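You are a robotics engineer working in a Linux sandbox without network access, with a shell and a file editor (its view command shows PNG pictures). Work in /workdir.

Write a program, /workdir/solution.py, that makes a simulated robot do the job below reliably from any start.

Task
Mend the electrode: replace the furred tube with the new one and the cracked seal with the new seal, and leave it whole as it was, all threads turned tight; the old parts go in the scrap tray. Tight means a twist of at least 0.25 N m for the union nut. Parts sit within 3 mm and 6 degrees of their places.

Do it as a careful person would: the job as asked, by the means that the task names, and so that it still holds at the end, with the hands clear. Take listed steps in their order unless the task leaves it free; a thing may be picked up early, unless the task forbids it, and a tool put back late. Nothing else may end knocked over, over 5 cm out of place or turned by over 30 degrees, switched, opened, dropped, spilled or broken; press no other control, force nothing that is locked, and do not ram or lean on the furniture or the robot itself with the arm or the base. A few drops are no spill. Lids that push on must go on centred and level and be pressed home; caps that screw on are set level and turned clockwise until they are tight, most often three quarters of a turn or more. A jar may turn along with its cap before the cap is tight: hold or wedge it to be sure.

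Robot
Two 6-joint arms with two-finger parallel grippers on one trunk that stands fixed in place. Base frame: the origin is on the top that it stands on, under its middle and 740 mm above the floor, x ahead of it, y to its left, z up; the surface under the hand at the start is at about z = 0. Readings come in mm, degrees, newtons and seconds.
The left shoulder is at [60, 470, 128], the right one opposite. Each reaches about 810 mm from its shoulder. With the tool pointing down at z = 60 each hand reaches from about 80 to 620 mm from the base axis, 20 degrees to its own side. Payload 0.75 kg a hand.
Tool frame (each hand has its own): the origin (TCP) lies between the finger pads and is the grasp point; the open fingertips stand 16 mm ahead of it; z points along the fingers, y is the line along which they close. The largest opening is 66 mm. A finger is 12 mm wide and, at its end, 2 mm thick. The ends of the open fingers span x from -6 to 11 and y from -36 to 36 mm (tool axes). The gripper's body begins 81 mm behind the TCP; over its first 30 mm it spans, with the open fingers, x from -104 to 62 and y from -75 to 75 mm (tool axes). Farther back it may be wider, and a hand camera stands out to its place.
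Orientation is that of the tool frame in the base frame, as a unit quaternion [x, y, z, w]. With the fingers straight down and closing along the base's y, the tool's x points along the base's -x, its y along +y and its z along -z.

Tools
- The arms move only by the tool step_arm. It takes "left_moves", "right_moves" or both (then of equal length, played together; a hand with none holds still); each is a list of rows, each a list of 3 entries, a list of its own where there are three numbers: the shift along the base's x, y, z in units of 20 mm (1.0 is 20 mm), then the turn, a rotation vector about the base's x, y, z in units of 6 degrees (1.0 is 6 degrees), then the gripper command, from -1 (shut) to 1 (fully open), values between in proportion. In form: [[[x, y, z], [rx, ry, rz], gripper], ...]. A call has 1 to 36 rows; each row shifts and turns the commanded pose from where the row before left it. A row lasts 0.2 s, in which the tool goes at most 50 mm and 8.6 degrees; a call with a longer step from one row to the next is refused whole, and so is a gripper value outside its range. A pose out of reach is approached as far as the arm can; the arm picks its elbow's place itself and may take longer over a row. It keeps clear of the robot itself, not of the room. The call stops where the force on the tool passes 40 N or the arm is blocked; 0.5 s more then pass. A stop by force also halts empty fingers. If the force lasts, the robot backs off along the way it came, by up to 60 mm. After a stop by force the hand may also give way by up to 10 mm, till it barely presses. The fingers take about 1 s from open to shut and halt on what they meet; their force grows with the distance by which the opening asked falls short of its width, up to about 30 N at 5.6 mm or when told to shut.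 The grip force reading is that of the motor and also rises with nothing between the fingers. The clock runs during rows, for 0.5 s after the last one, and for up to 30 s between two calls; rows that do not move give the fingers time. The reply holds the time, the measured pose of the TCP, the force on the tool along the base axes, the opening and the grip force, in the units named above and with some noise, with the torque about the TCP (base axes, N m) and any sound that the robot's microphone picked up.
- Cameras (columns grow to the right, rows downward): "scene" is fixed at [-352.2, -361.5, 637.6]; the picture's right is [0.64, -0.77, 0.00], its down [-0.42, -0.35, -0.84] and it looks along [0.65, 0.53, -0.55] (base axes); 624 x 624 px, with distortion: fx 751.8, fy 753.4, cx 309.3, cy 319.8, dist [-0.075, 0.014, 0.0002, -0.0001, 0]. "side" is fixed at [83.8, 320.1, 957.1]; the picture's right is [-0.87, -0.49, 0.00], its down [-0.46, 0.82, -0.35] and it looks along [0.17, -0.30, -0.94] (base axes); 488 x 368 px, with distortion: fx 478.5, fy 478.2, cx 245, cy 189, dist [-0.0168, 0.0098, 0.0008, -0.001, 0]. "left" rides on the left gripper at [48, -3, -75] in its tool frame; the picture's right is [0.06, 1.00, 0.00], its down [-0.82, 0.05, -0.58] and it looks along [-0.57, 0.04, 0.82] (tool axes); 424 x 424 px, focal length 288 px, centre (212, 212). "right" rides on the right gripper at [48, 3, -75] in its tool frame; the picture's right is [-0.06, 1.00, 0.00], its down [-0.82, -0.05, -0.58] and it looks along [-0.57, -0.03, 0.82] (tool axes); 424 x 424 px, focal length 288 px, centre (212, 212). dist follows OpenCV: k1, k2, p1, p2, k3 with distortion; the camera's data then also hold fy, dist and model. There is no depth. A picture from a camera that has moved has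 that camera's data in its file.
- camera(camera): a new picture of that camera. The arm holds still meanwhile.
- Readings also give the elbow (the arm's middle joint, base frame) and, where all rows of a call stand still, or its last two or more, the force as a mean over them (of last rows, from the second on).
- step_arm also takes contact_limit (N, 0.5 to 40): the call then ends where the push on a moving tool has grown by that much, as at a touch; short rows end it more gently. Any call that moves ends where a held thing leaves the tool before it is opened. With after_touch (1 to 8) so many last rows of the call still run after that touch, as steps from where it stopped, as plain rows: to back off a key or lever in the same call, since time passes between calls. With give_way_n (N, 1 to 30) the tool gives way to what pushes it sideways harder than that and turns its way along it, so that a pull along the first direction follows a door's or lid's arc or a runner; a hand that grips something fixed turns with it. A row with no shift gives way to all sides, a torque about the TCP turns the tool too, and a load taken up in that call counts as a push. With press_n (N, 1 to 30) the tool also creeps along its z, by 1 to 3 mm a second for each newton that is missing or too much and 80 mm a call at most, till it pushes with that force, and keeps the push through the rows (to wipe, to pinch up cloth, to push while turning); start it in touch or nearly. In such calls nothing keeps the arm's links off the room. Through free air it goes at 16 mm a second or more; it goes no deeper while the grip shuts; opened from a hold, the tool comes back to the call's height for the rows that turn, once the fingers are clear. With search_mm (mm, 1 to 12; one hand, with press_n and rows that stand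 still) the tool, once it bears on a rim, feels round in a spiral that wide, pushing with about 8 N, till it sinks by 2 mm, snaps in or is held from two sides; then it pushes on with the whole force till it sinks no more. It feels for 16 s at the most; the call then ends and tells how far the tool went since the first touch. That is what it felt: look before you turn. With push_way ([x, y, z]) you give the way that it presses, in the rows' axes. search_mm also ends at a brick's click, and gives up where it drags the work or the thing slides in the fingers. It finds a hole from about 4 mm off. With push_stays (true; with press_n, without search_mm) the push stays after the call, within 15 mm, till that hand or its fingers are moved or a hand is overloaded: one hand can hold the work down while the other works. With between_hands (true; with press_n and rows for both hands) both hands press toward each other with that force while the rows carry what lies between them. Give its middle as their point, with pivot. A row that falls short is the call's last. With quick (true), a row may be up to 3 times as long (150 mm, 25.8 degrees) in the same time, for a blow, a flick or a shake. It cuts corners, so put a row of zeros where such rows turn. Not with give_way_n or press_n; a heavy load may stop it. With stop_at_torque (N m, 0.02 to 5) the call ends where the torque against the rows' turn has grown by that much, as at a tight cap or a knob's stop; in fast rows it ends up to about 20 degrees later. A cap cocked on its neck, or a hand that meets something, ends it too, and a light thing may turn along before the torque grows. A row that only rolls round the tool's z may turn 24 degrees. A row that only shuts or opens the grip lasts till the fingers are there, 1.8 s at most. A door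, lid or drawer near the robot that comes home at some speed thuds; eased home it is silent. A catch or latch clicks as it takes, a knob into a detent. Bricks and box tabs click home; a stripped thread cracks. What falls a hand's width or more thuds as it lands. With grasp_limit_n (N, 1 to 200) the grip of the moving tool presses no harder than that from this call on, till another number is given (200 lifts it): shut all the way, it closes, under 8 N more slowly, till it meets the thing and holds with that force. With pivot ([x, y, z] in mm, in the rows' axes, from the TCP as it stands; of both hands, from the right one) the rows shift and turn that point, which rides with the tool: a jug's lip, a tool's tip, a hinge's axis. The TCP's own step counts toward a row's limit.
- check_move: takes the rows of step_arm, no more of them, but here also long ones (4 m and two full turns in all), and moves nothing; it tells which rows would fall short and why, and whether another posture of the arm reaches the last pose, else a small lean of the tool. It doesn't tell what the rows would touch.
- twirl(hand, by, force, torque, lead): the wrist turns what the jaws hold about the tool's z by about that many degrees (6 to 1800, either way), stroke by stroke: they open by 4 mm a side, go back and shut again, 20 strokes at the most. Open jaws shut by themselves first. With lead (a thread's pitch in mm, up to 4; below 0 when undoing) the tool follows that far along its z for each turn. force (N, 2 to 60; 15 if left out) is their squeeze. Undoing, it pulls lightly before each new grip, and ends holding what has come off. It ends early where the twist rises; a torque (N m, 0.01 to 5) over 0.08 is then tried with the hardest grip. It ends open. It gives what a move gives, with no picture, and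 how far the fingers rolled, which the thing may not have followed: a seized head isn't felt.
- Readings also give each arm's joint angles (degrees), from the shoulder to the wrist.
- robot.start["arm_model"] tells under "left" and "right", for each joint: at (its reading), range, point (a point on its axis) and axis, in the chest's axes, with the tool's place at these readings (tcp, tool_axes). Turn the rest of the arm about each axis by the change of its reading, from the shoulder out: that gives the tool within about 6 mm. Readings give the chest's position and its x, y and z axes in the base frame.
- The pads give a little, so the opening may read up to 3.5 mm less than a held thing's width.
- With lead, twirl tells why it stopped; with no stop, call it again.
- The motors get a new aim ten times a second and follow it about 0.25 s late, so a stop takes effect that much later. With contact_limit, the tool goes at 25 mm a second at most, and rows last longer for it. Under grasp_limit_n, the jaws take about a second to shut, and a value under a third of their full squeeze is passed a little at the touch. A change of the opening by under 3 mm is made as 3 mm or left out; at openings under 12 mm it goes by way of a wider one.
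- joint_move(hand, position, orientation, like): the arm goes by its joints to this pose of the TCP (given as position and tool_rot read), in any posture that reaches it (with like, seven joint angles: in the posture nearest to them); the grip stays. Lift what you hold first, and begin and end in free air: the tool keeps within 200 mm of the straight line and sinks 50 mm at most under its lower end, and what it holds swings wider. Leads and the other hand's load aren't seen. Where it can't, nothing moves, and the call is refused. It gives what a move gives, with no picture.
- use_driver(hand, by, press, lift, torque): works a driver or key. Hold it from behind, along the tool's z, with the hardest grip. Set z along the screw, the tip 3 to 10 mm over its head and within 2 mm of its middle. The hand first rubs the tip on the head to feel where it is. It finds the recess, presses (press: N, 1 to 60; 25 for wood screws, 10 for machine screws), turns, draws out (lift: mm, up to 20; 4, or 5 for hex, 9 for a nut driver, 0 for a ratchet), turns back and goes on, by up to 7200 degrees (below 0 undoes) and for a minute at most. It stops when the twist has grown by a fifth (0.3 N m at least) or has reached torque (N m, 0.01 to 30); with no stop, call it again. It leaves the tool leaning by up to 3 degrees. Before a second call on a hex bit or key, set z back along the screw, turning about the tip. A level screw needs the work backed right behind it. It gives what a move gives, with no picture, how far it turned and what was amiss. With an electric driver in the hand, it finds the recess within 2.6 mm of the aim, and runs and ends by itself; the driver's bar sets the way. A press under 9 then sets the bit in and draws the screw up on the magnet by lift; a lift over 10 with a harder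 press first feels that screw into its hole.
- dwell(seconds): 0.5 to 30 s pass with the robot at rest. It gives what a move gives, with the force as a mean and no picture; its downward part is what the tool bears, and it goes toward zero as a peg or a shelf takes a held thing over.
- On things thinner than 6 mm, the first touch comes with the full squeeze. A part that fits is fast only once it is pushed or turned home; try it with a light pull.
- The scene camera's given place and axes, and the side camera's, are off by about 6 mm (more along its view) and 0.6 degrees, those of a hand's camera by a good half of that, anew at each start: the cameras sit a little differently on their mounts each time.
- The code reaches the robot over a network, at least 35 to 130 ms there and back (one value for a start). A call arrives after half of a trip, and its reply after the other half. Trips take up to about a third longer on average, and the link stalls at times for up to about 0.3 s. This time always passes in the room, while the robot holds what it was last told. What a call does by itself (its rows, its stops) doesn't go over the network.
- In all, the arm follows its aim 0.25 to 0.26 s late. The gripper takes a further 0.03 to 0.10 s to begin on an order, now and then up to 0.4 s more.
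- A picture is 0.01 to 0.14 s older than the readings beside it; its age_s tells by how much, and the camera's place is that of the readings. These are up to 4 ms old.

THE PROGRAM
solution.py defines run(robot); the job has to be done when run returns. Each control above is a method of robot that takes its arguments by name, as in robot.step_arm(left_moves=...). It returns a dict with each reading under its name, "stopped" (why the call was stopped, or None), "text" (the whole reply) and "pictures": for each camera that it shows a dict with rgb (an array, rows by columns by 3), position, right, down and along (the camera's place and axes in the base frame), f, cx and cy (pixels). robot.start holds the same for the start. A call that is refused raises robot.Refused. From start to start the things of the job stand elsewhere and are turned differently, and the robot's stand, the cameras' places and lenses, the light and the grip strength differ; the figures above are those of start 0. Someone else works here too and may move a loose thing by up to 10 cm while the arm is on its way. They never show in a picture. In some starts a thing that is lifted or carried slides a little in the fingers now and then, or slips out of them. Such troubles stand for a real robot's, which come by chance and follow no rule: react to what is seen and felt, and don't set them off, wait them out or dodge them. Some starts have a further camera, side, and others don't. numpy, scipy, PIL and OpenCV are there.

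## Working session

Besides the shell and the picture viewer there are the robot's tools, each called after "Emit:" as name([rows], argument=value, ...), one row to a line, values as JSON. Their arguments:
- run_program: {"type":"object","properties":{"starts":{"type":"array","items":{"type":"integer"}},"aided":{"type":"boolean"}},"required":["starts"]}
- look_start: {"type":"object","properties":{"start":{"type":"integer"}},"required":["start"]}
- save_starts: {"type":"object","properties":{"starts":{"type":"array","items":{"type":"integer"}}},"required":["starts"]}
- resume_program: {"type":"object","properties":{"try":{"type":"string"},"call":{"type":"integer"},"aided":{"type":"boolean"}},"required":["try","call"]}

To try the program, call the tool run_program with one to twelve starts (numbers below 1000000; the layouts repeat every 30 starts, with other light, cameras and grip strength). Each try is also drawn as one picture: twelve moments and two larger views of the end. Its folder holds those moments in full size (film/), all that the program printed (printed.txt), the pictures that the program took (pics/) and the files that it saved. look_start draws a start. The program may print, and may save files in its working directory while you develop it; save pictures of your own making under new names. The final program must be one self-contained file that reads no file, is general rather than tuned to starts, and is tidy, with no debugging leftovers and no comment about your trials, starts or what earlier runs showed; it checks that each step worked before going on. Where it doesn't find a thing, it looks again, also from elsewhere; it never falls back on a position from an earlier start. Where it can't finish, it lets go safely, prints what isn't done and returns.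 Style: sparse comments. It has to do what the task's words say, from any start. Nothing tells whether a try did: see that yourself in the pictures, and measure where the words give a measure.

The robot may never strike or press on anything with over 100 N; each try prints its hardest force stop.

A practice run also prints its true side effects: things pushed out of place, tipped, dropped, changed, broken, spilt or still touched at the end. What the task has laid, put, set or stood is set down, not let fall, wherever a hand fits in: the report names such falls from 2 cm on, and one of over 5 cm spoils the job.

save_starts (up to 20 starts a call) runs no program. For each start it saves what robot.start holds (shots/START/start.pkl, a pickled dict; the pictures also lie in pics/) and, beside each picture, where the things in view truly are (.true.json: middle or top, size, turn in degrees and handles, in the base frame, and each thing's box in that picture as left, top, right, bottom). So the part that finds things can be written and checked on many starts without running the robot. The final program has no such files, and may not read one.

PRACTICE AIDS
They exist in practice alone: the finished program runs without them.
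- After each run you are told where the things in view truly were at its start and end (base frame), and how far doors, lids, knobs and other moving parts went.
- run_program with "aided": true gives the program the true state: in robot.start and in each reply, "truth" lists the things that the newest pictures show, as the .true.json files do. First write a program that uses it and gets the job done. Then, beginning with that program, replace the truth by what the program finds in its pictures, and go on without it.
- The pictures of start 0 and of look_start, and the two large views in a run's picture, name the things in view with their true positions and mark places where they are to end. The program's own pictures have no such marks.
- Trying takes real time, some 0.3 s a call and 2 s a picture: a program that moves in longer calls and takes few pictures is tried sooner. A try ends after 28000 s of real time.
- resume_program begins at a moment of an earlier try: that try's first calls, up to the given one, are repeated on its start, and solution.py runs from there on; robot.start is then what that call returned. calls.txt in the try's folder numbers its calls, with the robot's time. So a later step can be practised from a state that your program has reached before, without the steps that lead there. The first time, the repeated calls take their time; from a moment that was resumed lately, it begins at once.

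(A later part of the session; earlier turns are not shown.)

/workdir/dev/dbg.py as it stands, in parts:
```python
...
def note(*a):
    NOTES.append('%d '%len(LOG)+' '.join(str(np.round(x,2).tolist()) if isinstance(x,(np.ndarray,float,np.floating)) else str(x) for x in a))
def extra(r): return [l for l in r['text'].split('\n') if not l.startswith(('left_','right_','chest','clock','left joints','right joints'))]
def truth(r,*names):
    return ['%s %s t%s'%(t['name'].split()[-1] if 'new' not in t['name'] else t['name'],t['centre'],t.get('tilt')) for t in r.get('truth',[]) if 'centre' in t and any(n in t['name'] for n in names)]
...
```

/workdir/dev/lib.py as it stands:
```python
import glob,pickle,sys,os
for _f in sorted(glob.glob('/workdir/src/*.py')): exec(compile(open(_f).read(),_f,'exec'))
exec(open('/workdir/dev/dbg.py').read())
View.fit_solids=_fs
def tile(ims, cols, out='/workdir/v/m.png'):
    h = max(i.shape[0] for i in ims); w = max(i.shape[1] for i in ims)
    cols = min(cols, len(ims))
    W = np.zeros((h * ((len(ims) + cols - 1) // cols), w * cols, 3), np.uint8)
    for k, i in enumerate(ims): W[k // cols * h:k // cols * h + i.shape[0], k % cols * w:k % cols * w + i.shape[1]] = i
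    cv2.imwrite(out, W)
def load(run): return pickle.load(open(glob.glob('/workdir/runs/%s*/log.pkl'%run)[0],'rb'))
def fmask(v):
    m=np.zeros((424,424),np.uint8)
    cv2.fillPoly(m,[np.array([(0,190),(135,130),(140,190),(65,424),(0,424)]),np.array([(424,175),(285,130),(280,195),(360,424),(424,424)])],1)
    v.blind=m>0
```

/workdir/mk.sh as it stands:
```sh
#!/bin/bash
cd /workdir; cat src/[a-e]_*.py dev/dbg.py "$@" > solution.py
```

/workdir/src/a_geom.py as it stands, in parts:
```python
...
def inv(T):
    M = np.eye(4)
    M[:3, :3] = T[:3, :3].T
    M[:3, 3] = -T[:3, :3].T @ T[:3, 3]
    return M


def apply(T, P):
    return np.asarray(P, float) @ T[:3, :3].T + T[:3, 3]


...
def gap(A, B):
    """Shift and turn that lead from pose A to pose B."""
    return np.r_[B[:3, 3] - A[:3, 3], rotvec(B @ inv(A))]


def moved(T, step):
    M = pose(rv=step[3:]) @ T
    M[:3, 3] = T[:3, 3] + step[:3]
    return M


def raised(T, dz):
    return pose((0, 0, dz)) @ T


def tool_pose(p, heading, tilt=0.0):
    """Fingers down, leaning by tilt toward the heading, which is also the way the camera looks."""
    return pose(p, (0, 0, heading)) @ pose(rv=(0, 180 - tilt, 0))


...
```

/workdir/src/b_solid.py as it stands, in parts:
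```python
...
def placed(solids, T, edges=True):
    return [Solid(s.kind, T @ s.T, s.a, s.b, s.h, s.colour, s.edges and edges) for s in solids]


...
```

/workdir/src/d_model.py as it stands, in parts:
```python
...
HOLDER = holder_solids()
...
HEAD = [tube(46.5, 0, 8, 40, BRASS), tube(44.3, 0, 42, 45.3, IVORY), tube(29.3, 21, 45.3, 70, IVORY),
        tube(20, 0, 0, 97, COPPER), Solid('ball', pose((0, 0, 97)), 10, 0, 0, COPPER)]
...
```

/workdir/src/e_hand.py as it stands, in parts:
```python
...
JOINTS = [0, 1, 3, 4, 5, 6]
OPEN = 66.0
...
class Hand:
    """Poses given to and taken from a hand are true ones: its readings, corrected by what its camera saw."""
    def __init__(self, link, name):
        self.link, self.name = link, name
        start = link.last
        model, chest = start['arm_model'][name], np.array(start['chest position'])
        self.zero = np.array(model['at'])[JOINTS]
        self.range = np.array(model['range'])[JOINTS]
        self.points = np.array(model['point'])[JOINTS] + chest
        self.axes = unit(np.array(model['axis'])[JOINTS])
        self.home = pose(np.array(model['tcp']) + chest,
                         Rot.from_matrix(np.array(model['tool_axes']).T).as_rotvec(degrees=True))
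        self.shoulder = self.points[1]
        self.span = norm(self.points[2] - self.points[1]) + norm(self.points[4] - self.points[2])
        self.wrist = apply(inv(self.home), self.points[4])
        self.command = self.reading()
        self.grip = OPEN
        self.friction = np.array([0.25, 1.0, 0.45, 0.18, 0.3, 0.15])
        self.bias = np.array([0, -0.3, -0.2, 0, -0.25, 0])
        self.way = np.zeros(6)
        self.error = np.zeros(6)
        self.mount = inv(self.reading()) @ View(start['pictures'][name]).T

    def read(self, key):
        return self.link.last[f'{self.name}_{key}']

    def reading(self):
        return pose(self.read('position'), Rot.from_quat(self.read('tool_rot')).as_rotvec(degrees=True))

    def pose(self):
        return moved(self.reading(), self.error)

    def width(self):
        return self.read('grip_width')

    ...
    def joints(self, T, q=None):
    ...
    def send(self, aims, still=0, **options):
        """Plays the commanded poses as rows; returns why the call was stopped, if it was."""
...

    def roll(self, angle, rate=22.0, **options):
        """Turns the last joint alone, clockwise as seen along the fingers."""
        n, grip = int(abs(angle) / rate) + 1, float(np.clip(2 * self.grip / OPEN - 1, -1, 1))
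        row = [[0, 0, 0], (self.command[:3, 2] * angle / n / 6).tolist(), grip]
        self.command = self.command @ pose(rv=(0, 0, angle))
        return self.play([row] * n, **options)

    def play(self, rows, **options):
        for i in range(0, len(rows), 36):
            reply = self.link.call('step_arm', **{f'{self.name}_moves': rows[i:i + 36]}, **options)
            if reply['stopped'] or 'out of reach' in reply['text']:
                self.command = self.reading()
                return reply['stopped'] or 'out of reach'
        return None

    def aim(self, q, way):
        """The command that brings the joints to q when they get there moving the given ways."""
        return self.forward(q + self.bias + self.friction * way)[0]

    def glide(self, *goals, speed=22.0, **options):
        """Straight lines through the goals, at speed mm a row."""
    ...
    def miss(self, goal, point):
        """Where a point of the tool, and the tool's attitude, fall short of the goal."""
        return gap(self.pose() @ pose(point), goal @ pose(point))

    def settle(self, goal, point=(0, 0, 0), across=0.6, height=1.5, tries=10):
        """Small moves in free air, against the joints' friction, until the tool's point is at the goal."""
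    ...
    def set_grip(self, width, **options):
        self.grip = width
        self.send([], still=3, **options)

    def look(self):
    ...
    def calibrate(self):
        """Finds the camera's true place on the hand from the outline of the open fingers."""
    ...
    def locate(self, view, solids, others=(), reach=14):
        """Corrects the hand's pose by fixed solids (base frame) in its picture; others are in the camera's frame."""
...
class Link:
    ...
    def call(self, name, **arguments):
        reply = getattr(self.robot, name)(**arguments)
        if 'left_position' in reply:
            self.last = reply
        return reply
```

```bash
cd /workdir/dev; cat > a6.py <<'E'
from lib import *
np.set_printoptions(precision=2,suppress=True,linewidth=200)
log=load('008_start0')
class RB: start=log[0][2]
link=Link(RB); L=Hand(link,'left')
print(apply(inv(L.home),L.points), L.axes@L.home[:3,:3])
cmd=L.reading()
for i,(n,kw,r) in enumerate(log[1:26],1):
    if n!='step_arm': continue
    link.last=r
    for row in kw.get('left_moves',[]):
        cmd=moved(cmd,np.r_[np.array(row[0])*20,np.array(row[1])*6])
    q=np.array(L.read('joint angles'))[JOINTS]
    print(i,len(kw.get('left_moves',[])),r['clock'],gap(L.reading(),cmd),L.joints(cmd)-L.joints(L.reading()),L.joints(L.reading())-q)
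E
python a6.py
```

```text
[[ 252.72  301.75  223.06]
 [ 252.96  302.11  175.06]
 [ 183.93  219.93 -111.32]
 [  61.25   73.31 -170.24]
 [  -0.08   -0.   -199.81]
 [   0.08    0.01  -95.  ]] [[-0.01 -0.01  1.  ]
 [-0.77  0.64  0.  ]
 [-0.77  0.64  0.  ]
 [ 0.61  0.73  0.29]
 [-0.77  0.64  0.  ]
 [-0.    0.   -1.  ]]
1 0 3.2 [0.1 0.  0.  0.  0.  0. ] [-0.01  0.01 -0.02 -0.    0.01 -0.01] [-0.09  0.07 -0.06  0.08 -0.01 -0.13]
2 13 6.5 [-0.29 -2.58 -3.6   0.38 -0.81 -0.33] [ 0.62  0.45  0.07 -0.9  -0.48  0.23] [-0.06  0.04 -0.01  0.02  0.07 -0.02]
5 2 7.7 [ 2.19 -3.17 -8.47  0.7  -0.46  0.33] [ 0.23  1.15  0.08 -0.67 -0.77  0.6 ] [-0.06  0.02 -0.14  0.    0.05 -0.08]
6 1 8.5 [-0.81 -2.18  2.17 -0.68 -1.02 -0.69] [ 0.57 -0.39  0.09 -0.68 -0.72 -0.07] [-0.09  0.11 -0.15  0.04  0.12 -0.  ]
7 1 9.2 [-0.51 -2.96  3.62 -0.57 -1.21 -0.45] [ 0.68 -0.22 -0.41 -0.9  -0.36  0.28] [-0.05  0.03 -0.06  0.01  0.04 -0.08]
8 1 10.0 [ 0.38 -0.9   1.13 -0.37 -1.   -0.06] [ 0.39 -0.31  0.2  -0.78 -0.6   0.38] [-0.01  0.04 -0.1   0.03  0.12 -0.02]
9 1 10.7 [ 3.09 -0.41  3.48 -0.32 -1.34 -0.12] [ 0.17 -0.29 -0.28 -1.11 -0.24  0.12] [-0.01  0.03 -0.1   0.03  0.14 -0.02]
10 1 11.5 [ 2.59 -0.76  3.1  -0.47 -1.23 -0.13] [ 0.18 -0.32 -0.17 -0.95 -0.42  0.11] [-0.02  0.05 -0.13 -0.02  0.13 -0.02]
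12 6 13.5 [ 1.21 -2.03 -7.53  0.83 -0.23  0.18] [ 0.21  1.24 -0.22 -0.53 -0.34  0.54] [-0.03 -0.02 -0.08 -0.01  0.05 -0.  ]
13 1 14.2 [ 1.06 -1.69  1.12 -0.6  -0.8  -0.09] [ 0.21 -0.25  0.11 -0.51 -0.73  0.25] [ 0.03 -0.08  0.08 -0.01 -0.02  0.06]
14 1 15.0 [ 2.08 -2.38  3.52 -0.74 -1.09 -0.06] [ 0.21 -0.33 -0.25 -0.73 -0.52  0.34] [-0.02 -0.05 -0.    0.01  0.09 -0.06]
16 4 16.5 [ 1.66 -2.86 -6.94  0.77 -0.44 -0.16] [ 0.29  1.37 -0.53 -0.74 -0.29  0.39] [-0.04  0.02 -0.02 -0.04 -0.02  0.02]
17 1 17.3 [ 2.16 -2.61  4.26 -0.72 -1.06 -0.14] [ 0.21 -0.36 -0.36 -0.74 -0.34  0.33] [-0.08 -0.02 -0.1   0.09  0.09 -0.2 ]
19 7 19.4 [ 0.96 -4.61 -1.94 -1.81 -0.75 -0.98] [ 0.14 -0.29  0.78 -0.03 -2.46 -0.79] [-0.1   0.01 -0.04  0.05  0.02 -0.07]
20 3 21.0 [ 2.36 -3.71 -2.04 -1.89 -0.61 -0.26] [-0.18 -0.34  0.86  0.14 -2.51 -0.44] [ 0.02 -0.04 -0.03  0.08  0.07 -0.12]
21 14 24.4 [ 2.26 -4.11 -2.14 -0.99  0.47  0.63] [-0.49  0.51 -0.3   0.85 -0.95 -0.11] [ 0.02  0.01 -0.06  0.02  0.01 -0.06]
23 3 26.3 [ 2.46 -4.01 -2.14 -0.99  0.47  0.31] [-0.52  0.5  -0.29  0.85 -0.96 -0.46] [ 0.05 -0.08  0.03  0.02  0.02  0.09]
24 1 27.0 [ 2.66 -4.61 -2.34 -1.24  0.4   0.2 ] [-0.52  0.46 -0.2   0.87 -1.27 -0.58] [ 0.06 -0.05 -0.06 -0.01  0.03  0.01]
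25 3 28.4 [ 2.06 -4.41 -3.24 -1.31  0.49 -0.12] [-0.51  0.42  0.04  0.98 -1.51 -0.92] [-0.06 -0.   -0.1  -0.01  0.07  0.04]
```

```bash
cd /workdir; cat > dev/e6.py <<'E'
@wrapped
def run(robot):
    link=Link(robot); L=Hand(link,'left'); R=Hand(link,'right')
    H=pose((210,100,0))
    R.glide(tool_pose((260,-330,280),30))
    W=placed(HOLDER,H)+placed(HEAD,raised(H,66))
    L.glide(tool_pose((210,100,240),-68),still=2)
    note(L.calibrate())
    note(L.locate(L.look(),W,reach=36),L.error)
    def at(z): return tool_pose((210,100,z),-68)
    L.glide(at(200)); L.settle(at(200)); note(L.locate(L.look(),W),L.error)
    def st(tag):
        note(tag,L.joints(L.command)-L.joints(L.reading()),np.array(L.read('joint angles'))[JOINTS],gap(L.reading(),L.command),np.array(L.read('torque')))
    st('start')
    for rate in (22,8):
        for a in (50,50,50,-50,-50,-50,-50,-50,-50,50,50,50):
            L.roll(a,rate); st('r%d'%rate)
            if rate==8: note('     ',L.locate(L.look(),W,reach=20),L.error,L.pose()[:3,3])
    for a in (150,-300,300,-150):
        L.roll(a); st('big')
        link.call('dwell',seconds=2); st('dwell')
E
./mk.sh dev/e6.py
```

```text
(no output)
```

Emit:
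run_program(starts=[0], aided=true)

```text
start 0: the program ran to its end; ended at 71 s after 52 calls; force stops 0; side effects: none; picture: runs/009_start0/film.png
truly, at the start (base frame, mm): new tube middle [190.0, -62.0, 49.0], turned -90.0 degrees; new seal middle [190.0, -112.0, 17.0], turned -90.0 degrees; electrode shank middle [210.0, 100.0, 113.0], turned -90.0 degrees; spatter guard middle [210.0, 100.0, 122.0], turned -90.0 degrees; union nut middle [210.0, 100.0, 91.0], turned -90.0 degrees; electrode tip middle [210.0, 100.0, 162.0], turned -90.0 degrees; scrap tray top [320.0, -100.0, 4.0], turned -90.0 degrees; electrode holder middle [210.0, 100.0, 43.0], turned -90.0 degrees; scrap tray middle [320.0, -100.0, 13.0], turned -90.0 degrees; leaflet middle [540.0, 79.0, 133.0], turned -103.0 degrees
truly, at the end (base frame, mm): new tube middle [190.0, -62.0, 49.0], turned -90.0 degrees; new seal middle [190.0, -112.0, 17.0], turned -90.0 degrees; electrode shank middle [210.0, 100.0, 113.0], turned -90.0 degrees; spatter guard middle [210.0, 100.0, 122.0], turned -90.0 degrees; union nut middle [210.0, 100.0, 91.0], turned -90.0 degrees; electrode tip middle [210.0, 100.0, 162.0], turned -90.0 degrees; scrap tray top [320.0, -100.0, 4.0], turned -90.0 degrees; electrode holder middle [210.0, 100.0, 43.0], turned -90.0 degrees; scrap tray middle [320.0, -100.0, 13.0], turned -90.0 degrees; leaflet middle [540.0, 79.0, 133.0], turned -103.0 degrees
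```

```bash
cd /workdir; cat runs/009_start0/notes.txt | cut -c1-330
```

```text
3 True
4 True [-3.77, -5.47, 1.78, -2.18, -0.58, -0.86]
8 True [-3.8, -5.42, 2.01, -2.13, -0.54, -0.89]
8 start [0.59, -0.19, -0.8, -0.84, -0.08, 0.25] [67.1, 8.3, 85.0, 0.1, 88.3, -0.4] [0.11, -3.27, 5.47, -0.67, -1.19, -0.38] [-0.19, 0.0, 0.05]
9 r22 [0.48, -0.29, 0.13, -0.96, -1.07, -0.1] [67.1, 8.3, 84.2, 0.3, 89.1, -50.1] [1.11, -2.67, 1.27, -0.77, -1.35, -0.62] [-0.37, -0.14, 0.01]
10 r22 [0.49, -0.27, 0.96, -0.75, -2.25, -0.12] [67.2, 8.3, 83.4, 0.0, 90.3, -100.0] [0.81, -3.97, -3.23, -1.15, -1.29, -0.65] [-0.38, -0.13, -0.04]
11 r22 [0.0, -0.53, 1.26, 0.26, -2.56, -0.92] [67.6, 8.5, 83.1, -1.0, 90.5, -149.3] [0.51, -3.67, -3.03, -1.78, -0.43, -0.96] [0.05, 0.06, 0.05]
12 r22 [0.18, -0.48, 1.14, -0.48, -2.27, 0.94] [67.5, 8.5, 83.1, -0.3, 90.4, -101.1] [1.61, -2.67, -2.73, -1.3, -1.08, 0.73] [0.4, 0.08, -0.02]
13 r22 [0.5, -0.46, 0.88, -1.07, -1.74, 1.16] [67.1, 8.5, 83.3, 0.3, 89.9, -51.3] [1.11, -1.97, -1.43, -0.81, -1.52, 0.61] [0.39, 0.06, -0.03]
14 r22 [0.43, -0.44, 0.0, -0.71, -0.44, 0.75] [67.2, 8.5, 84.2, 0.0, 88.7, -1.0] [-0.09, -1.07, 3.07, -0.54, -1.0, 0.29] [0.34, 0.2, -0.04]
15 r22 [-0.04, -0.47, -0.21, -0.0, -0.14, 0.23] [67.7, 8.5, 84.5, -0.7, 88.3, 49.6] [0.51, -0.47, 4.37, -0.76, -0.32, 0.27] [0.23, 0.17, 0.0]
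16 r22 [-0.25, -0.52, -0.13, 0.8, -0.2, 0.14] [67.9, 8.5, 84.5, -1.4, 88.2, 99.7] [-0.79, -0.87, 4.27, -1.1, 0.41, 0.42] [-0.09, 0.06, -0.03]
17 r22 [-0.55, -0.51, 0.5, 1.14, -1.61, -0.08] [68.1, 8.5, 83.9, -1.8, 89.5, 149.8] [1.01, -2.87, 0.77, -1.93, 0.45, 0.49] [-0.36, -0.12, 0.01]
18 r22 [-0.58, -0.5, 0.32, 1.13, -0.79, -1.39] [68.2, 8.4, 84.1, -1.8, 88.7, 101.2] [0.41, -0.77, 1.67, -1.3, 0.71, -0.78] [0.18, 0.05, 0.0]
19 r22 [-0.32, -0.39, -0.47, 0.14, -0.0, -0.87] [68.0, 8.4, 84.7, -0.8, 88.1, 50.6] [2.11, -0.47, 5.17, -0.85, -0.18, -0.54] [0.31, 0.02, 0.02]
20 r22 [0.14, -0.43, -0.38, -0.56, -0.04, -0.31] [67.5, 8.4, 84.8, -0.1, 88.1, 0.1] [1.31, -0.57, 4.97, -0.57, -0.84, -0.47] [0.05, -0.05, 0.02]
21 r8 [0.5, -0.34, 0.06, -1.22, -1.14, -0.07] [67.2, 8.4, 84.2, 0.4, 89.3, -50.0] [2.01, -2.77, 1.97, -0.85, -1.67, -0.63] [-0.35, -0.13, 0.02]
22       True [-3.37, -5.77, 1.57, -1.9, -0.54, -0.79] [208.83, 98.83, 204.57]
23 r8 [0.31, -0.44, 0.94, -0.62, -2.14, -0.43] [67.3, 8.4, 83.4, -0.1, 90.2, -99.8] [1.31, -3.17, -1.93, -1.28, -1.19, -0.78] [0.05, 0.09, 0.01]
24       True [-3.51, -5.58, 1.86, -2.08, -0.7, -0.85] [209.39, 99.42, 208.76]
25 r8 [-0.08, -0.67, 1.4, 0.35, -2.49, -0.76] [67.8, 8.6, 82.9, -1.1, 90.5, -149.4] [0.41, -2.67, -2.83, -1.75, -0.32, -0.7] [-0.14, 0.02, 0.05]
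26       True [-3.63, -6.18, 2.13, -2.05, -0.82, -1.07] [210.17, 98.32, 209.93]
27 r8 [0.24, -0.71, 1.43, -0.46, -2.44, 0.54] [67.5, 8.7, 82.9, -0.3, 90.4, -100.5] [0.81, -2.17, -2.63, -1.41, -1.09, 0.26] [0.3, 0.2, -0.04]
28       True [-3.55, -5.81, 2.24, -2.07, -0.78, -0.79] [209.85, 98.19, 209.84]
29 r8 [0.35, -0.7, 0.72, -0.98, -1.48, 0.85] [67.3, 8.7, 83.6, 0.2, 89.6, -51.1] [1.51, -1.07, 1.07, -0.97, -1.48, 0.45] [0.36, 0.1, -0.01]
30       True [-3.52, -5.57, 1.66, -1.94, -0.56, -0.94] [209.18, 97.33, 205.56]
31 r8 [0.37, -0.67, -0.05, -0.83, -0.35, 0.6] [67.3, 8.6, 84.4, 0.1, 88.4, -0.7] [0.51, -0.37, 4.97, -0.67, -1.19, 0.19] [0.3, 0.21, 0.0]
32       True [-3.71, -5.38, 2.02, -2.25, -0.61, -0.89] [209.99, 96.82, 202.02]
33 r8 [0.05, -0.61, -0.16, -0.04, -0.2, 0.21] [67.6, 8.6, 84.5, -0.7, 88.3, 49.6] [0.01, -0.57, 5.07, -0.89, -0.41, 0.16] [0.22, 0.15, -0.03]
34       True [-4.06, -5.69, 2.0, -2.33, -0.68, -0.82] [210.14, 96.71, 201.9]
35 r8 [-0.58, -0.56, -0.23, 1.03, -0.18, -0.24] [68.2, 8.5, 84.6, -1.7, 88.2, 100.1] [0.71, -0.47, 4.97, -1.28, 0.6, 0.39] [-0.17, -0.02, 0.01]
36       True [-4.13, -6.2, 2.06, -2.27, -0.71, -0.76] [209.37, 96.1, 202.06]
37 r8 [-0.66, -0.56, 0.4, 1.14, -1.46, -0.19] [68.3, 8.5, 84.0, -1.8, 89.5, 150.0] [1.61, -2.37, 1.67, -1.93, 0.45, 0.49] [-0.36, -0.21, -0.07]
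38       True [-4.06, -6.1, 2.05, -2.25, -0.82, -0.98] [208.54, 98.1, 205.35]
39 r8 [-0.63, -0.52, -0.16, 0.92, -0.42, -1.08] [68.2, 8.5, 84.5, -1.6, 88.5, 100.8] [1.61, -0.77, 4.37, -1.35, 0.46, -0.42] [-0.01, -0.05, -0.01]
40       True [-4.23, -6.11, 2.23, -2.3, -0.74, -0.98] [208.37, 96.49, 202.83]
41 r8 [-0.35, -0.45, -0.42, 0.3, -0.04, -0.66] [68.0, 8.5, 84.7, -0.9, 88.2, 50.5] [1.71, -0.47, 5.27, -0.94, -0.05, -0.29] [-0.09, -0.03, 0.02]
42       True [-4.33, -5.74, 2.3, -2.36, -0.55, -0.82] [208.17, 96.56, 202.0]
43 r8 [0.08, -0.42, -0.44, -0.56, 0.0, -0.11] [67.5, 8.4, 84.7, -0.1, 88.1, -0.1] [1.71, -0.47, 5.17, -0.57, -0.84, -0.22] [-0.39, -0.06, 0.02]
44       True [-4.03, -5.46, 2.18, -2.21, -0.44, -0.91] [208.47, 96.84, 201.98]
45 big [-0.14, -0.55, 1.3, 0.34, -2.51, -0.92] [67.8, 8.5, 83.0, -1.1, 90.5, -149.2] [1.01, -3.07, -3.13, -1.75, -0.32, -0.81] [-0.11, 0.06, 0.0]
46 dwell [-0.24, -0.61, 1.42, 0.51, -2.57, -0.55] [67.8, 8.6, 83.0, -1.2, 90.5, -149.6] [1.01, -2.77, -3.33, -1.82, -0.18, -0.34] [-0.02, 0.05, 0.05]
47 big [-0.46, -0.52, -0.1, 0.89, -1.04, -0.08] [68.1, 8.5, 84.4, -1.7, 89.1, 150.0] [1.31, -2.97, 3.97, -1.86, 0.21, 0.4] [-0.38, -0.06, -0.02]
48 dwell [-0.56, -0.66, 0.27, 0.99, -1.3, -0.58] [68.2, 8.5, 84.2, -1.7, 89.2, 150.3] [1.41, -2.27, 3.07, -1.94, 0.29, 0.0] [-0.36, -0.08, -0.08]
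49 big [-0.01, -0.58, 1.16, 0.01, -2.47, -0.8] [67.7, 8.5, 83.2, -0.8, 90.4, -149.3] [1.41, -3.27, -2.13, -1.75, -0.69, -0.82] [0.21, 0.18, 0.04]
50 dwell [-0.08, -0.56, 1.09, 0.1, -2.34, -0.51] [67.7, 8.6, 83.2, -0.8, 90.4, -149.7] [1.51, -3.07, -1.93, -1.71, -0.58, -0.45] [0.23, 0.13, 0.02]
51 big [0.29, -0.6, -0.0, -0.77, -0.38, 0.94] [67.4, 8.6, 84.4, 0.0, 88.4, -1.1] [0.81, -0.27, 4.17, -0.61, -1.1, 0.61] [0.36, 0.14, -0.02]
52 dwell [0.32, -0.57, -0.1, -0.77, -0.31, 0.55] [67.3, 8.5, 84.5, 0.0, 88.3, -0.7] [0.71, -0.47, 4.47, -0.61, -1.1, 0.19] [0.21, -0.01, -0.02]
```

```bash
cd /workdir; cat > dev/e6.py <<'E'
@wrapped
def run(robot):
    link=Link(robot); L=Hand(link,'left'); R=Hand(link,'right')
    H=pose((210,100,0))
    def jump(h,T):
        r=link.call('joint_move',hand=h.name,position=T[:3,3].tolist(),orientation=Rot.from_matrix(T[:3,:3]).as_quat().tolist())
        h.command=T; note(extra(r),r['clock'])
    def st(tag):
        note(tag,L.joints(L.command)-L.joints(L.reading()),np.array(L.read('joint angles'))[JOINTS],gap(L.reading(),L.command),np.array(L.read('torque')))
    jump(R,tool_pose((260,-330,280),30))
    jump(L,tool_pose((210,100,260),-68)); st('jump')
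    L.send([],still=2); st('still')
    L.send([raised(L.command,-30)]); st('down')
    for a in (50,50,50,-50,-50,-50,-50,-50,-50,50,50,50):
        L.roll(a); st('r')
    for d in ((0,0,30),(0,0,-30),(30,0,0),(-30,0,0),(0,30,0),(0,-30,0)):
        L.send([pose(d)@L.command]); st(str(d))
E
./mk.sh dev/e6.py
```

```text
(no output)
```

Emit:
run_program(starts=[0], aided=true)

```text
start 0: the program ran to its end; ended at 24 s after 22 calls; force stops 0; side effects: none; picture: runs/010_start0/film.png
truly, at the start (base frame, mm): new tube middle [190.0, -62.0, 49.0], turned -90.0 degrees; new seal middle [190.0, -112.0, 17.0], turned -90.0 degrees; electrode shank middle [210.0, 100.0, 113.0], turned -90.0 degrees; spatter guard middle [210.0, 100.0, 122.0], turned -90.0 degrees; union nut middle [210.0, 100.0, 91.0], turned -90.0 degrees; electrode tip middle [210.0, 100.0, 162.0], turned -90.0 degrees; scrap tray top [320.0, -100.0, 4.0], turned -90.0 degrees; electrode holder middle [210.0, 100.0, 43.0], turned -90.0 degrees; scrap tray middle [320.0, -100.0, 13.0], turned -90.0 degrees; leaflet middle [540.0, 79.0, 133.0], turned -103.0 degrees
truly, at the end (base frame, mm): new tube middle [190.0, -62.0, 49.0], turned -90.0 degrees; new seal middle [190.0, -112.0, 17.0], turned -90.0 degrees; electrode shank middle [210.0, 100.0, 113.0], turned -90.0 degrees; spatter guard middle [210.0, 100.0, 122.0], turned -90.0 degrees; union nut middle [210.0, 100.0, 91.0], turned -90.0 degrees; electrode tip middle [210.0, 100.0, 162.0], turned -90.0 degrees; scrap tray top [320.0, -100.0, 4.0], turned -90.0 degrees; electrode holder middle [210.0, 100.0, 43.0], turned -90.0 degrees; scrap tray middle [320.0, -100.0, 13.0], turned -90.0 degrees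; leaflet middle [540.0, 79.0, 133.0], turned -103.0 degrees
```

```bash
cd /workdir; cat runs/010_start0/notes.txt | cut -c1-330
```

```text
1 [] 2.2
2 [] 3.6
2 jump [0.26, -1.11, 0.08, 0.02, -0.37, -0.58] [67.7, 9.5, 73.2, 0.0, 98.8, 0.4] [-2.3, 0.6, 7.3, -1.31, -0.5, -0.84] [0.39, 0.13, 0.01]
3 still [0.23, -1.1, -0.02, 0.02, -0.27, -0.45] [67.7, 9.5, 73.3, 0.0, 98.7, 0.3] [-2.1, 0.7, 7.8, -1.31, -0.5, -0.68] [0.35, 0.16, 0.03]
4 down [0.25, -1.68, 0.46, -0.01, -0.85, -0.44] [67.7, 9.5, 79.4, 0.0, 93.2, 0.3] [-2.1, 0.7, 9.3, -1.91, -0.78, -0.68] [0.31, 0.08, 0.02]
5 r [0.12, -1.61, -0.38, 0.03, 0.01, -0.56] [67.8, 9.4, 80.2, -0.1, 92.5, -49.5] [-1.4, 1.0, 13.2, -1.85, -0.71, -0.67] [0.38, 0.11, 0.05]
6 r [0.1, -1.67, -0.44, -0.02, 0.07, -0.64] [67.8, 9.4, 80.3, -0.1, 92.3, -99.6] [-1.2, 1.2, 13.9, -1.88, -0.77, -0.74] [0.33, 0.14, 0.0]
7 r [0.1, -1.67, -0.36, 0.01, -0.09, -0.44] [67.9, 9.4, 80.3, -0.1, 92.4, -149.6] [-1.2, 0.9, 13.5, -1.96, -0.78, -0.55] [0.14, 0.03, -0.01]
8 r [0.1, -1.61, -0.37, 0.0, -0.06, 0.73] [67.9, 9.3, 80.3, -0.1, 92.4, -100.8] [-1.1, 0.9, 13.1, -1.88, -0.77, 0.64] [-0.06, -0.05, -0.03]
9 r [-0.02, -1.49, -0.47, 0.18, 0.07, 0.65] [67.9, 9.3, 80.2, -0.2, 92.4, -50.8] [-0.9, 0.9, 12.8, -1.81, -0.55, 0.66] [-0.12, -0.07, -0.02]
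10 r [0.06, -1.55, -0.36, -0.03, 0.0, 0.61] [67.9, 9.3, 80.2, -0.1, 92.4, -0.7] [-0.8, 1.2, 12.7, -1.75, -0.75, 0.56] [0.42, 0.09, -0.01]
11 r [0.02, -1.51, -0.4, 0.11, -0.04, 0.55] [67.9, 9.3, 80.2, 0.0, 92.4, 49.3] [-0.9, 0.8, 12.6, -1.84, -0.64, 0.53] [-0.35, -0.19, -0.01]
12 r [0.07, -1.52, -0.35, -0.01, -0.09, 0.85] [67.8, 9.3, 80.2, 0.1, 92.4, 99.0] [-0.8, 0.8, 12.4, -1.81, -0.76, 0.79] [0.26, 0.01, -0.01]
13 r [0.08, -1.52, -0.34, 0.11, 0.02, 0.84] [67.8, 9.2, 80.2, -0.1, 92.3, 149.1] [-1.4, 1.0, 12.4, -1.75, -0.61, 0.76] [0.37, 0.13, -0.02]
14 r [0.12, -1.52, -0.31, -0.16, -0.03, -0.66] [67.8, 9.2, 80.2, 0.1, 92.3, 100.6] [-0.8, 1.2, 12.2, -1.67, -0.84, -0.77] [-0.13, -0.13, 0.0]
15 r [0.07, -1.45, -0.38, -0.02, 0.08, -0.56] [67.8, 9.2, 80.2, 0.0, 92.3, 50.4] [-0.9, 1.2, 12.1, -1.62, -0.67, -0.62] [-0.26, -0.1, 0.0]
16 r [0.08, -1.42, -0.38, 0.08, 0.09, -0.51] [67.8, 9.2, 80.2, -0.1, 92.3, 0.4] [-1.3, 1.0, 11.9, -1.62, -0.56, -0.59] [-0.3, -0.08, 0.02]
17 (0, 0, 30) [0.07, -0.84, -1.15, 0.12, 0.53, -0.09] [67.9, 9.2, 74.4, -0.1, 97.9, 0.0] [-1.0, 0.1, 11.8, -1.4, -0.44, -0.17] [-0.34, -0.06, 0.06]
18 (0, 0, -30) [0.11, -1.35, -0.17, 0.12, -0.35, 0.0] [67.9, 9.2, 79.9, -0.1, 92.9, -0.1] [-1.3, 0.0, 10.3, -1.78, -0.59, -0.11] [0.3, 0.15, 0.01]
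19 (30, 0, 0) [0.05, 0.26, -1.49, 0.11, 0.5, 0.13] [64.0, 10.0, 78.0, -0.2, 92.8, -4.1] [0.9, -3.5, 5.9, -0.7, -0.22, 0.08] [-0.33, -0.07, 0.06]
20 (-30, 0, 0) [0.52, -1.83, -0.8, 0.27, 0.12, 0.67] [67.4, 9.6, 80.6, -0.2, 92.4, -0.7] [-4.5, -1.1, 16.9, -2.42, -0.72, 0.14] [0.36, 0.14, -0.01]
21 (0, 30, 0) [0.01, -1.94, 0.02, 0.19, -0.36, 0.15] [66.2, 4.3, 86.8, -0.2, 91.3, -2.0] [-1.5, 1.6, 12.5, -2.17, -0.75, 0.14] [0.31, 0.17, 0.05]
22 (0, -30, 0) [0.79, 0.24, -1.05, 0.2, 0.27, 0.79] [67.2, 7.6, 80.8, -0.2, 92.3, -1.0] [-4.6, -5.1, 3.8, -0.57, -0.03, -0.02] [-0.3, -0.14, -0.04]
```

```bash
cd /workdir; ls v | head -50; python - <<'E'
import json,glob
for f in sorted(glob.glob('shots/*/pics/*true.json')):
    t=json.load(open(f))
    for th in t['things']:
        if th['name']=='leaflet' and 'box' in th:
            b=th['box']; a=(min(b[2],624)-max(b[0],0))*(min(b[3],624)-max(b[1],0))
            if a>120000: print(f,b)
E
```

```text
m.png
m1.png
m2.png
shots/23/pics/000_left.true.json [48, 58, 424, 392]
```

```bash
cd /workdir; python - <<'E'
import cv2
a=cv2.imread('shots/23/pics/000_left.png'); a=cv2.resize(a,None,fx=2,fy=2,interpolation=cv2.INTER_CUBIC)
b=cv2.imread('shots/0/pics/000_scene.png')[110:420,314:624]; b=cv2.resize(b,(848,848),interpolation=cv2.INTER_CUBIC)
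cv2.imwrite('v/m.png',cv2.hconcat([a,b]))
E
```

```text
(no output)
```

View /workdir/v/m.png

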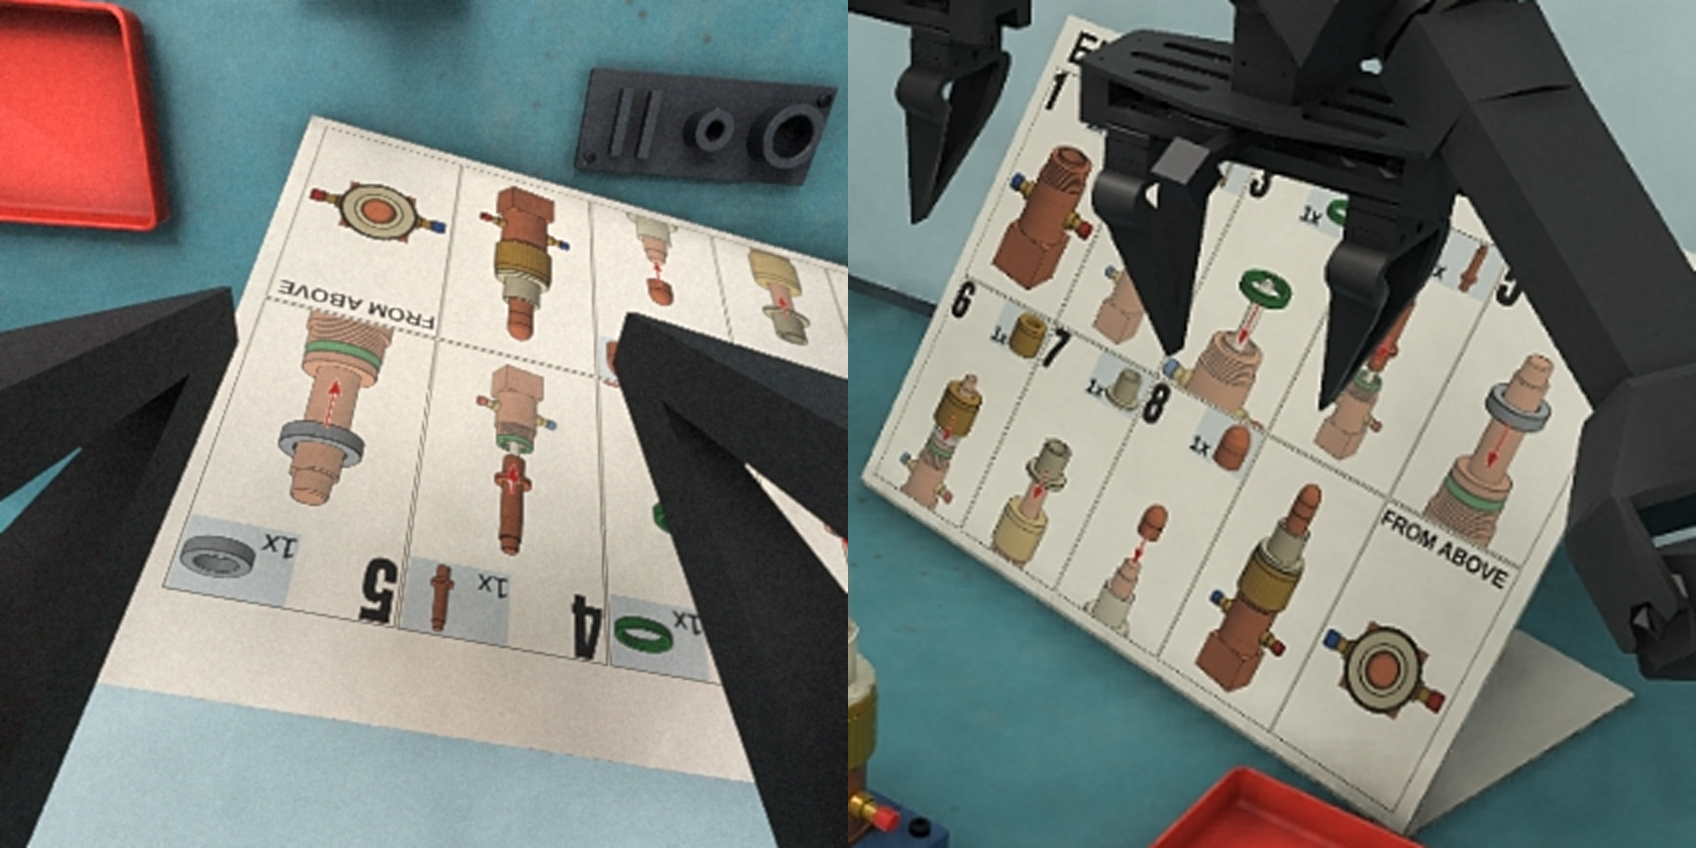

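```bash
cd /workdir; python - <<'E'
p='src/e_hand.py'; s=open(p).read()
s=s.replace('''        self.friction = np.array([0.25, 1.0, 0.45, 0.18, 0.3, 0.15])
        self.bias = np.array([0, -0.3, -0.2, 0, -0.25, 0])
''','''        self.friction = np.array([0.25, 1.0, 0.5, 0.18, 0.3, 0.15])
        self.bias = np.array([0, -0.8, -0.5, 0, -0.1, 0])
''')
s=s.replace('''    def roll(self, angle, rate=22.0, **options):
        """Turns the last joint alone, clockwise as seen along the fingers."""
        n, grip = int(abs(angle) / rate) + 1, float(np.clip(2 * self.grip / OPEN - 1, -1, 1))
        row = [[0, 0, 0], (self.command[:3, 2] * angle / n / 6).tolist(), grip]
        self.command = self.command @ pose(rv=(0, 0, angle))
        return self.play([row] * n, **options)
''','''    def twist(self):
        return self.read('joint angles')[6]

    def roll(self, twist, rate=22.0, **options):
        """Turns the last joint alone to this angle, which grows anticlockwise as seen from above."""
        angle = self.twist() - twist
        n, grip = int(abs(angle) / rate) + 1, float(np.clip(2 * self.grip / OPEN - 1, -1, 1))
        row = [[0, 0, 0], (self.command[:3, 2] * angle / n / 6).tolist(), grip]
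        self.command = self.command @ pose(rv=(0, 0, angle))
        return self.play([row] * n, **options)

    def jump(self, goal):
        """A move by the joints in free air; after it the commanded pose is known exactly."""
        self.command = self.aim(self.joints(moved(goal, -self.error)), 0)
        self.link.call('joint_move', hand=self.name, position=self.command[:3, 3].tolist(),
                       orientation=Rot.from_matrix(self.command[:3, :3]).as_quat().tolist())
''')
open(p,'w').write(s)
E
cat > dev/e5.py <<'E'
@wrapped
def run(robot):
    link=Link(robot); L=Hand(link,'left'); R=Hand(link,'right')
    H=pose((210,100,0))
    R.jump(tool_pose((260,-330,280),30))
    W=placed(HOLDER,H)+placed(HEAD,raised(H,66))
    L.jump(tool_pose((210,100,240),-68))
    note(L.calibrate())
    note(L.locate(L.look(),W,reach=36),L.error)
    def at(z): return tool_pose((210,100,z),-68)
    L.glide(at(200)); L.settle(at(200)); note(L.locate(L.look(),W),L.error)
    L.glide(at(135),speed=12); note(L.miss(at(135),(0,0,0))); L.settle(at(135)); note(L.locate(L.look(),W),L.error)
    L.glide(at(108),speed=8);  note(L.miss(at(108),(0,0,0))); L.settle(at(108)); note(L.locate(L.look(),W),L.error)
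    def st(tag):
        r=link.last
        note(tag,L.width(),L.miss(at(108),(0,0,0))[:3],np.array(L.read('joint angles'))[JOINTS],np.array(L.read('ft_force')),np.array(L.read('torque')),extra(r),truth(r,'nut','guard','shank','ring'))
    st('start')
    for k in range(6):
        note(L.roll(-160)); st('back')
        L.set_grip(0); st('grip')
        note(L.roll(160)); st('turned')
        r=link.call('camera',camera='scene'); note(truth(r,'nut','guard','shank','ring'))
        L.set_grip(OPEN); st('open')
    L.roll(0); L.look()
    L.glide(at(168),speed=8); L.settle(at(168)); note(L.locate(L.look(),placed(HOLDER,H),placed(HEAD,inv(L.pose()@L.mount)@raised(H,70),False)),L.error)
    link.call('camera',camera='scene')
E
./mk.sh dev/e5.py
```

```text
(no output)
```

Emit:
run_program(starts=[0], aided=true)

```text
start 0: the program ran to its end; ended at 79 s after 51 calls; force stops 0; side effects: none; picture: runs/011_start0/film.png
truly, at the start (base frame, mm): new tube middle [190.0, -62.0, 49.0], turned -90.0 degrees; new seal middle [190.0, -112.0, 17.0], turned -90.0 degrees; electrode shank middle [210.0, 100.0, 113.0], turned -90.0 degrees; spatter guard middle [210.0, 100.0, 122.0], turned -90.0 degrees; union nut middle [210.0, 100.0, 91.0], turned -90.0 degrees; electrode tip middle [210.0, 100.0, 162.0], turned -90.0 degrees; scrap tray top [320.0, -100.0, 4.0], turned -90.0 degrees; electrode holder middle [210.0, 100.0, 43.0], turned -90.0 degrees; scrap tray middle [320.0, -100.0, 13.0], turned -90.0 degrees; leaflet middle [540.0, 79.0, 133.0], turned -103.0 degrees
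truly, at the end (base frame, mm): new tube middle [190.0, -62.0, 49.0], turned -90.0 degrees; new seal middle [190.0, -112.0, 17.0], turned -90.0 degrees; electrode shank middle [210.0, 100.0, 113.0], turned -89.0 degrees; spatter guard middle [210.0, 100.0, 129.0], turned 20.0 degrees; union nut middle [210.0, 100.0, 98.0], turned 21.0 degrees; electrode tip middle [210.0, 100.0, 162.0], turned -89.0 degrees; scrap tray top [320.0, -100.0, 4.0], turned -90.0 degrees; electrode holder middle [210.0, 100.0, 43.0], turned -89.0 degrees; scrap tray middle [320.0, -100.0, 13.0], turned -90.0 degrees; leaflet middle [540.0, 79.0, 133.0], turned -103.0 degrees
```

```bash
cd /workdir; cat runs/011_start0/notes.txt | cut -c1-250 | grep -v None; tail -3 runs/011_start0/calls.txt
```

```text
3 True
4 True [-3.98, -5.51, 1.24, -2.14, -0.57, -0.82]
9 True [-3.81, -5.19, 1.77, -2.21, -0.53, -0.95]
10 [0.11, -0.51, 2.23, -0.33, 0.04, 0.11]
12 True [-3.91, -5.65, 2.09, -2.34, -0.63, -0.71]
13 [0.01, 0.25, 0.51, -0.52, 0.08, -0.14]
14 True [-4.27, -6.0, 2.03, -2.38, -0.56, -0.77]
14 start 65.9 [0.37, 0.6, 0.57] [67.4, 12.7, 97.3, -0.6, 72.9, 0.4] [0.2, -1.5, 6.3] [0.33, 0.14, -0.06] [] ['shank [210.0, 100.0, 113.0] t0', 'guard [210.0, 100.0, 122.0] t0', 'nut [210.0, 100.0, 91.0] t0']
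15 back 65.9 [0.47, -1.0, 5.27] [67.2, 12.8, 98.1, -0.4, 72.1, -159.9] [0.4, -1.7, 2.7] [0.33, 0.13, 0.02] [] ['shank [210.0, 100.0, 113.0] t0', 'guard [210.0, 100.0, 122.0] t0', 'nut [210.0, 100.0, 91.0] t0']
16 grip 47.5 [0.67, -0.9, 5.37] [67.2, 12.8, 98.1, -0.4, 72.1, -160.2] [-2.5, 6.3, -0.6] [-0.28, -0.2, 0.04] [] ['shank [210.0, 100.0, 113.0] t0', 'guard [210.0, 100.0, 122.0] t0', 'nut [210.0, 100.0, 91.0] t0']
17 turned 47.5 [0.37, -1.0, 4.27] [67.1, 12.8, 97.9, -0.2, 72.3, 158.7] [-1.2, 3.1, 3.6] [-0.24, 0.09, -0.07] [] ['shank [210.0, 100.0, 113.0] t0', 'guard [210.0, 100.0, 123.0] t0', 'nut [210.0, 100.0, 92.0] t0']
18 ['shank [210.0, 100.0, 113.0] t0', 'guard [210.0, 100.0, 123.0] t0', 'nut [210.0, 100.0, 92.0] t0']
19 open 65.9 [0.47, -0.9, 4.27] [67.1, 12.8, 97.9, -0.1, 72.3, 159.1] [0.3, 0.2, 0.4] [0.05, -0.06, 0.0] [] ['shank [210.0, 100.0, 113.0] t0', 'guard [210.0, 100.0, 123.0] t0', 'nut [210.0, 100.0, 92.0] t0']
20 back 65.9 [-0.33, -0.8, 4.87] [67.1, 12.9, 98.0, -0.4, 72.2, -158.8] [-0.3, -0.8, 3.7] [0.3, 0.11, -0.03] [] ['shank [210.0, 100.0, 113.0] t0', 'guard [210.0, 100.0, 123.0] t0', 'nut [210.0, 100.0, 92.0] t0']
21 grip 47.2 [0.17, -0.4, 5.07] [67.1, 12.9, 98.0, -0.1, 72.2, -159.3] [-2.7, 4.9, -0.2] [-0.03, -0.06, 0.02] [] ['shank [210.0, 100.0, 113.0] t0', 'guard [210.0, 100.0, 123.0] t0', 'nut [210.0, 100.0, 92.0] t0']
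22 turned 46.8 [0.27, -0.4, 4.27] [67.1, 12.9, 97.8, -0.2, 72.4, 159.3] [-2.3, 4.1, 4.3] [-0.2, 0.28, -0.04] [] ['shank [210.0, 100.0, 113.0] t0', 'guard [210.0, 100.0, 125.0] t0', 'nut [210.0, 100.0, 94.0] t0']
23 ['shank [210.0, 100.0, 113.0] t0', 'guard [210.0, 100.0, 125.0] t0', 'nut [210.0, 100.0, 94.0] t0']
24 open 65.9 [0.37, -0.3, 4.27] [67.1, 12.9, 97.8, -0.1, 72.4, 159.6] [0.3, 0.0, 0.0] [0.08, -0.06, 0.02] [] ['shank [210.0, 100.0, 113.0] t0', 'guard [210.0, 100.0, 125.0] t0', 'nut [210.0, 100.0, 94.0] t0']
25 back 65.9 [-0.33, -0.7, 5.37] [67.2, 12.9, 98.0, -0.4, 72.1, -158.9] [-3.8, 6.7, 0.2] [-0.12, -0.04, 0.01] [] ['shank [210.0, 100.0, 113.0] t0', 'guard [210.0, 100.0, 125.0] t0', 'nut [210.0, 100.0, 94.0] t0']
26 grip 46.8 [0.37, -0.5, 5.57] [67.2, 13.0, 98.0, -0.4, 72.1, -159.3] [-2.2, 7.3, 2.0] [-0.43, -0.05, 0.03] [] ['shank [210.0, 100.0, 113.0] t0', 'guard [210.0, 100.0, 125.0] t0', 'nut [210.0, 100.0, 94.0] t0']
27 turned 46.8 [0.17, -0.3, 4.57] [67.1, 12.9, 97.9, -0.2, 72.2, 159.1] [2.7, -7.0, 11.2] [0.38, 0.34, -0.05] [] ['shank [210.0, 100.0, 113.0] t0', 'guard [210.0, 100.0, 127.0] t0', 'nut [210.0, 100.0, 96.0] t0']
28 ['shank [210.0, 100.0, 113.0] t0', 'guard [210.0, 100.0, 127.0] t0', 'nut [210.0, 100.0, 96.0] t0']
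29 open 65.9 [0.27, -0.2, 4.57] [67.1, 12.9, 97.9, -0.1, 72.2, 159.4] [0.3, -0.1, -0.5] [0.08, -0.04, -0.02] [] ['shank [210.0, 100.0, 113.0] t0', 'guard [210.0, 100.0, 127.0] t0', 'nut [210.0, 100.0, 96.0] t0']
30 back 65.9 [-0.43, -0.4, 5.47] [67.2, 12.9, 98.0, -0.5, 72.0, -158.6] [0.9, 0.7, 4.1] [0.36, 0.09, 0.01] [] ['shank [210.0, 100.0, 113.0] t0', 'guard [210.0, 100.0, 127.0] t0', 'nut [210.0, 100.0, 96.0] t0']
31 grip 47.2 [-0.03, -0.2, 5.47] [67.2, 12.9, 98.0, -0.4, 72.0, -159.3] [-0.5, 1.2, 3.0] [-0.24, 0.19, 0.0] [] ['shank [210.0, 100.0, 113.0] t0', 'guard [210.0, 100.0, 127.0] t0', 'nut [210.0, 100.0, 96.0] t0']
32 turned 46.8 [-0.03, -0.0, 4.87] [67.1, 12.9, 97.9, -0.1, 72.2, 159.1] [0.4, -1.3, 6.5] [-0.09, 0.26, 0.0] [] ['shank [210.0, 100.0, 113.0] t0', 'guard [210.0, 100.0, 129.0] t0', 'nut [210.0, 100.0, 98.0] t0']
33 ['shank [210.0, 100.0, 113.0] t0', 'guard [210.0, 100.0, 129.0] t0', 'nut [210.0, 100.0, 98.0] t0']
34 open 65.9 [0.17, 0.1, 4.87] [67.1, 12.9, 97.9, -0.1, 72.2, 159.5] [-1.1, -0.5, 0.2] [0.07, -0.03, -0.02] [] ['shank [210.0, 100.0, 113.0] t0', 'guard [210.0, 100.0, 129.0] t0', 'nut [210.0, 100.0, 98.0] t0']
35 back 65.9 [-0.43, -0.6, 5.17] [67.1, 12.9, 97.9, -0.4, 72.2, -159.0] [0.6, -1.3, 3.4] [0.35, 0.09, -0.02] [] ['shank [210.0, 100.0, 113.0] t0', 'guard [210.0, 100.0, 129.0] t0', 'nut [210.0, 100.0, 98.0] t0']
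36 grip 47.2 [0.07, -0.3, 5.27] [67.1, 13.0, 97.9, -0.3, 72.2, -159.7] [-3.5, 6.2, 0.3] [-0.43, -0.04, 0.03] [] ['shank [210.0, 100.0, 113.0] t0', 'guard [210.0, 100.0, 129.0] t0', 'nut [210.0, 100.0, 98.0] t0']
37 turned 47.2 [0.67, -0.4, 5.57] [67.2, 13.0, 98.0, -0.2, 72.1, 159.1] [-0.8, 1.5, -0.7] [-0.08, -0.07, -0.02] [] ['shank [210.0, 100.0, 113.0] t0', 'guard [210.0, 100.0, 129.0] t0', 'nut [210.0, 100.0, 98.0] t0']
38 ['shank [210.0, 100.0, 113.0] t0', 'guard [210.0, 100.0, 129.0] t0', 'nut [210.0, 100.0, 98.0] t0']
39 open 65.9 [0.57, -0.7, 5.47] [67.2, 13.0, 97.9, -0.3, 72.2, 159.7] [-3.4, 7.3, -1.0] [-0.42, -0.11, 0.0] [] ['shank [210.0, 100.0, 113.0] t0', 'guard [210.0, 100.0, 129.0] t0', 'nut [210.0, 100.0, 98.0] t0']
40 back 65.9 [0.17, -0.6, 6.27] [67.2, 13.0, 98.0, -0.4, 72.1, -159.1] [0.7, -3.9, 3.3] [0.35, 0.12, 0.0] [] ['shank [210.0, 100.0, 113.0] t0', 'guard [210.0, 100.0, 129.0] t0', 'nut [210.0, 100.0, 98.0] t0']
41 grip 47.5 [0.37, -1.1, 7.17] [67.2, 13.0, 98.3, -0.4, 71.8, -159.7] [0.1, 0.3, 1.1] [-0.03, 0.15, -0.03] [] ['shank [210.0, 100.0, 113.0] t0', 'guard [210.0, 100.0, 129.0] t0', 'nut [210.0, 100.0, 98.0] t0']
42 turned 47.5 [-0.13, -1.1, 6.97] [67.2, 13.1, 98.2, -0.4, 71.9, 159.3] [0.5, -0.8, -0.3] [-0.08, -0.09, -0.02] [] ['shank [210.0, 100.0, 113.0] t0', 'guard [210.0, 100.0, 129.0] t1', 'nut [210.0, 100.0, 98.0] t1']
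43 ['shank [210.0, 100.0, 113.0] t0', 'guard [210.0, 100.0, 129.0] t1', 'nut [210.0, 100.0, 98.0] t1']
44 open 65.9 [0.17, -1.3, 7.27] [67.2, 13.1, 98.2, -0.3, 71.9, 159.8] [2.2, -6.6, 3.2] [0.38, 0.08, -0.01] [] ['shank [210.0, 100.0, 113.0] t0', 'guard [210.0, 100.0, 129.0] t0', 'nut [210.0, 100.0, 98.0] t0']
50 True [-2.11, -7.29, 1.26, -1.61, 0.18, -0.88]
49 78.8 s step_arm
50 78.8 s camera
51 79.0 s camera
```

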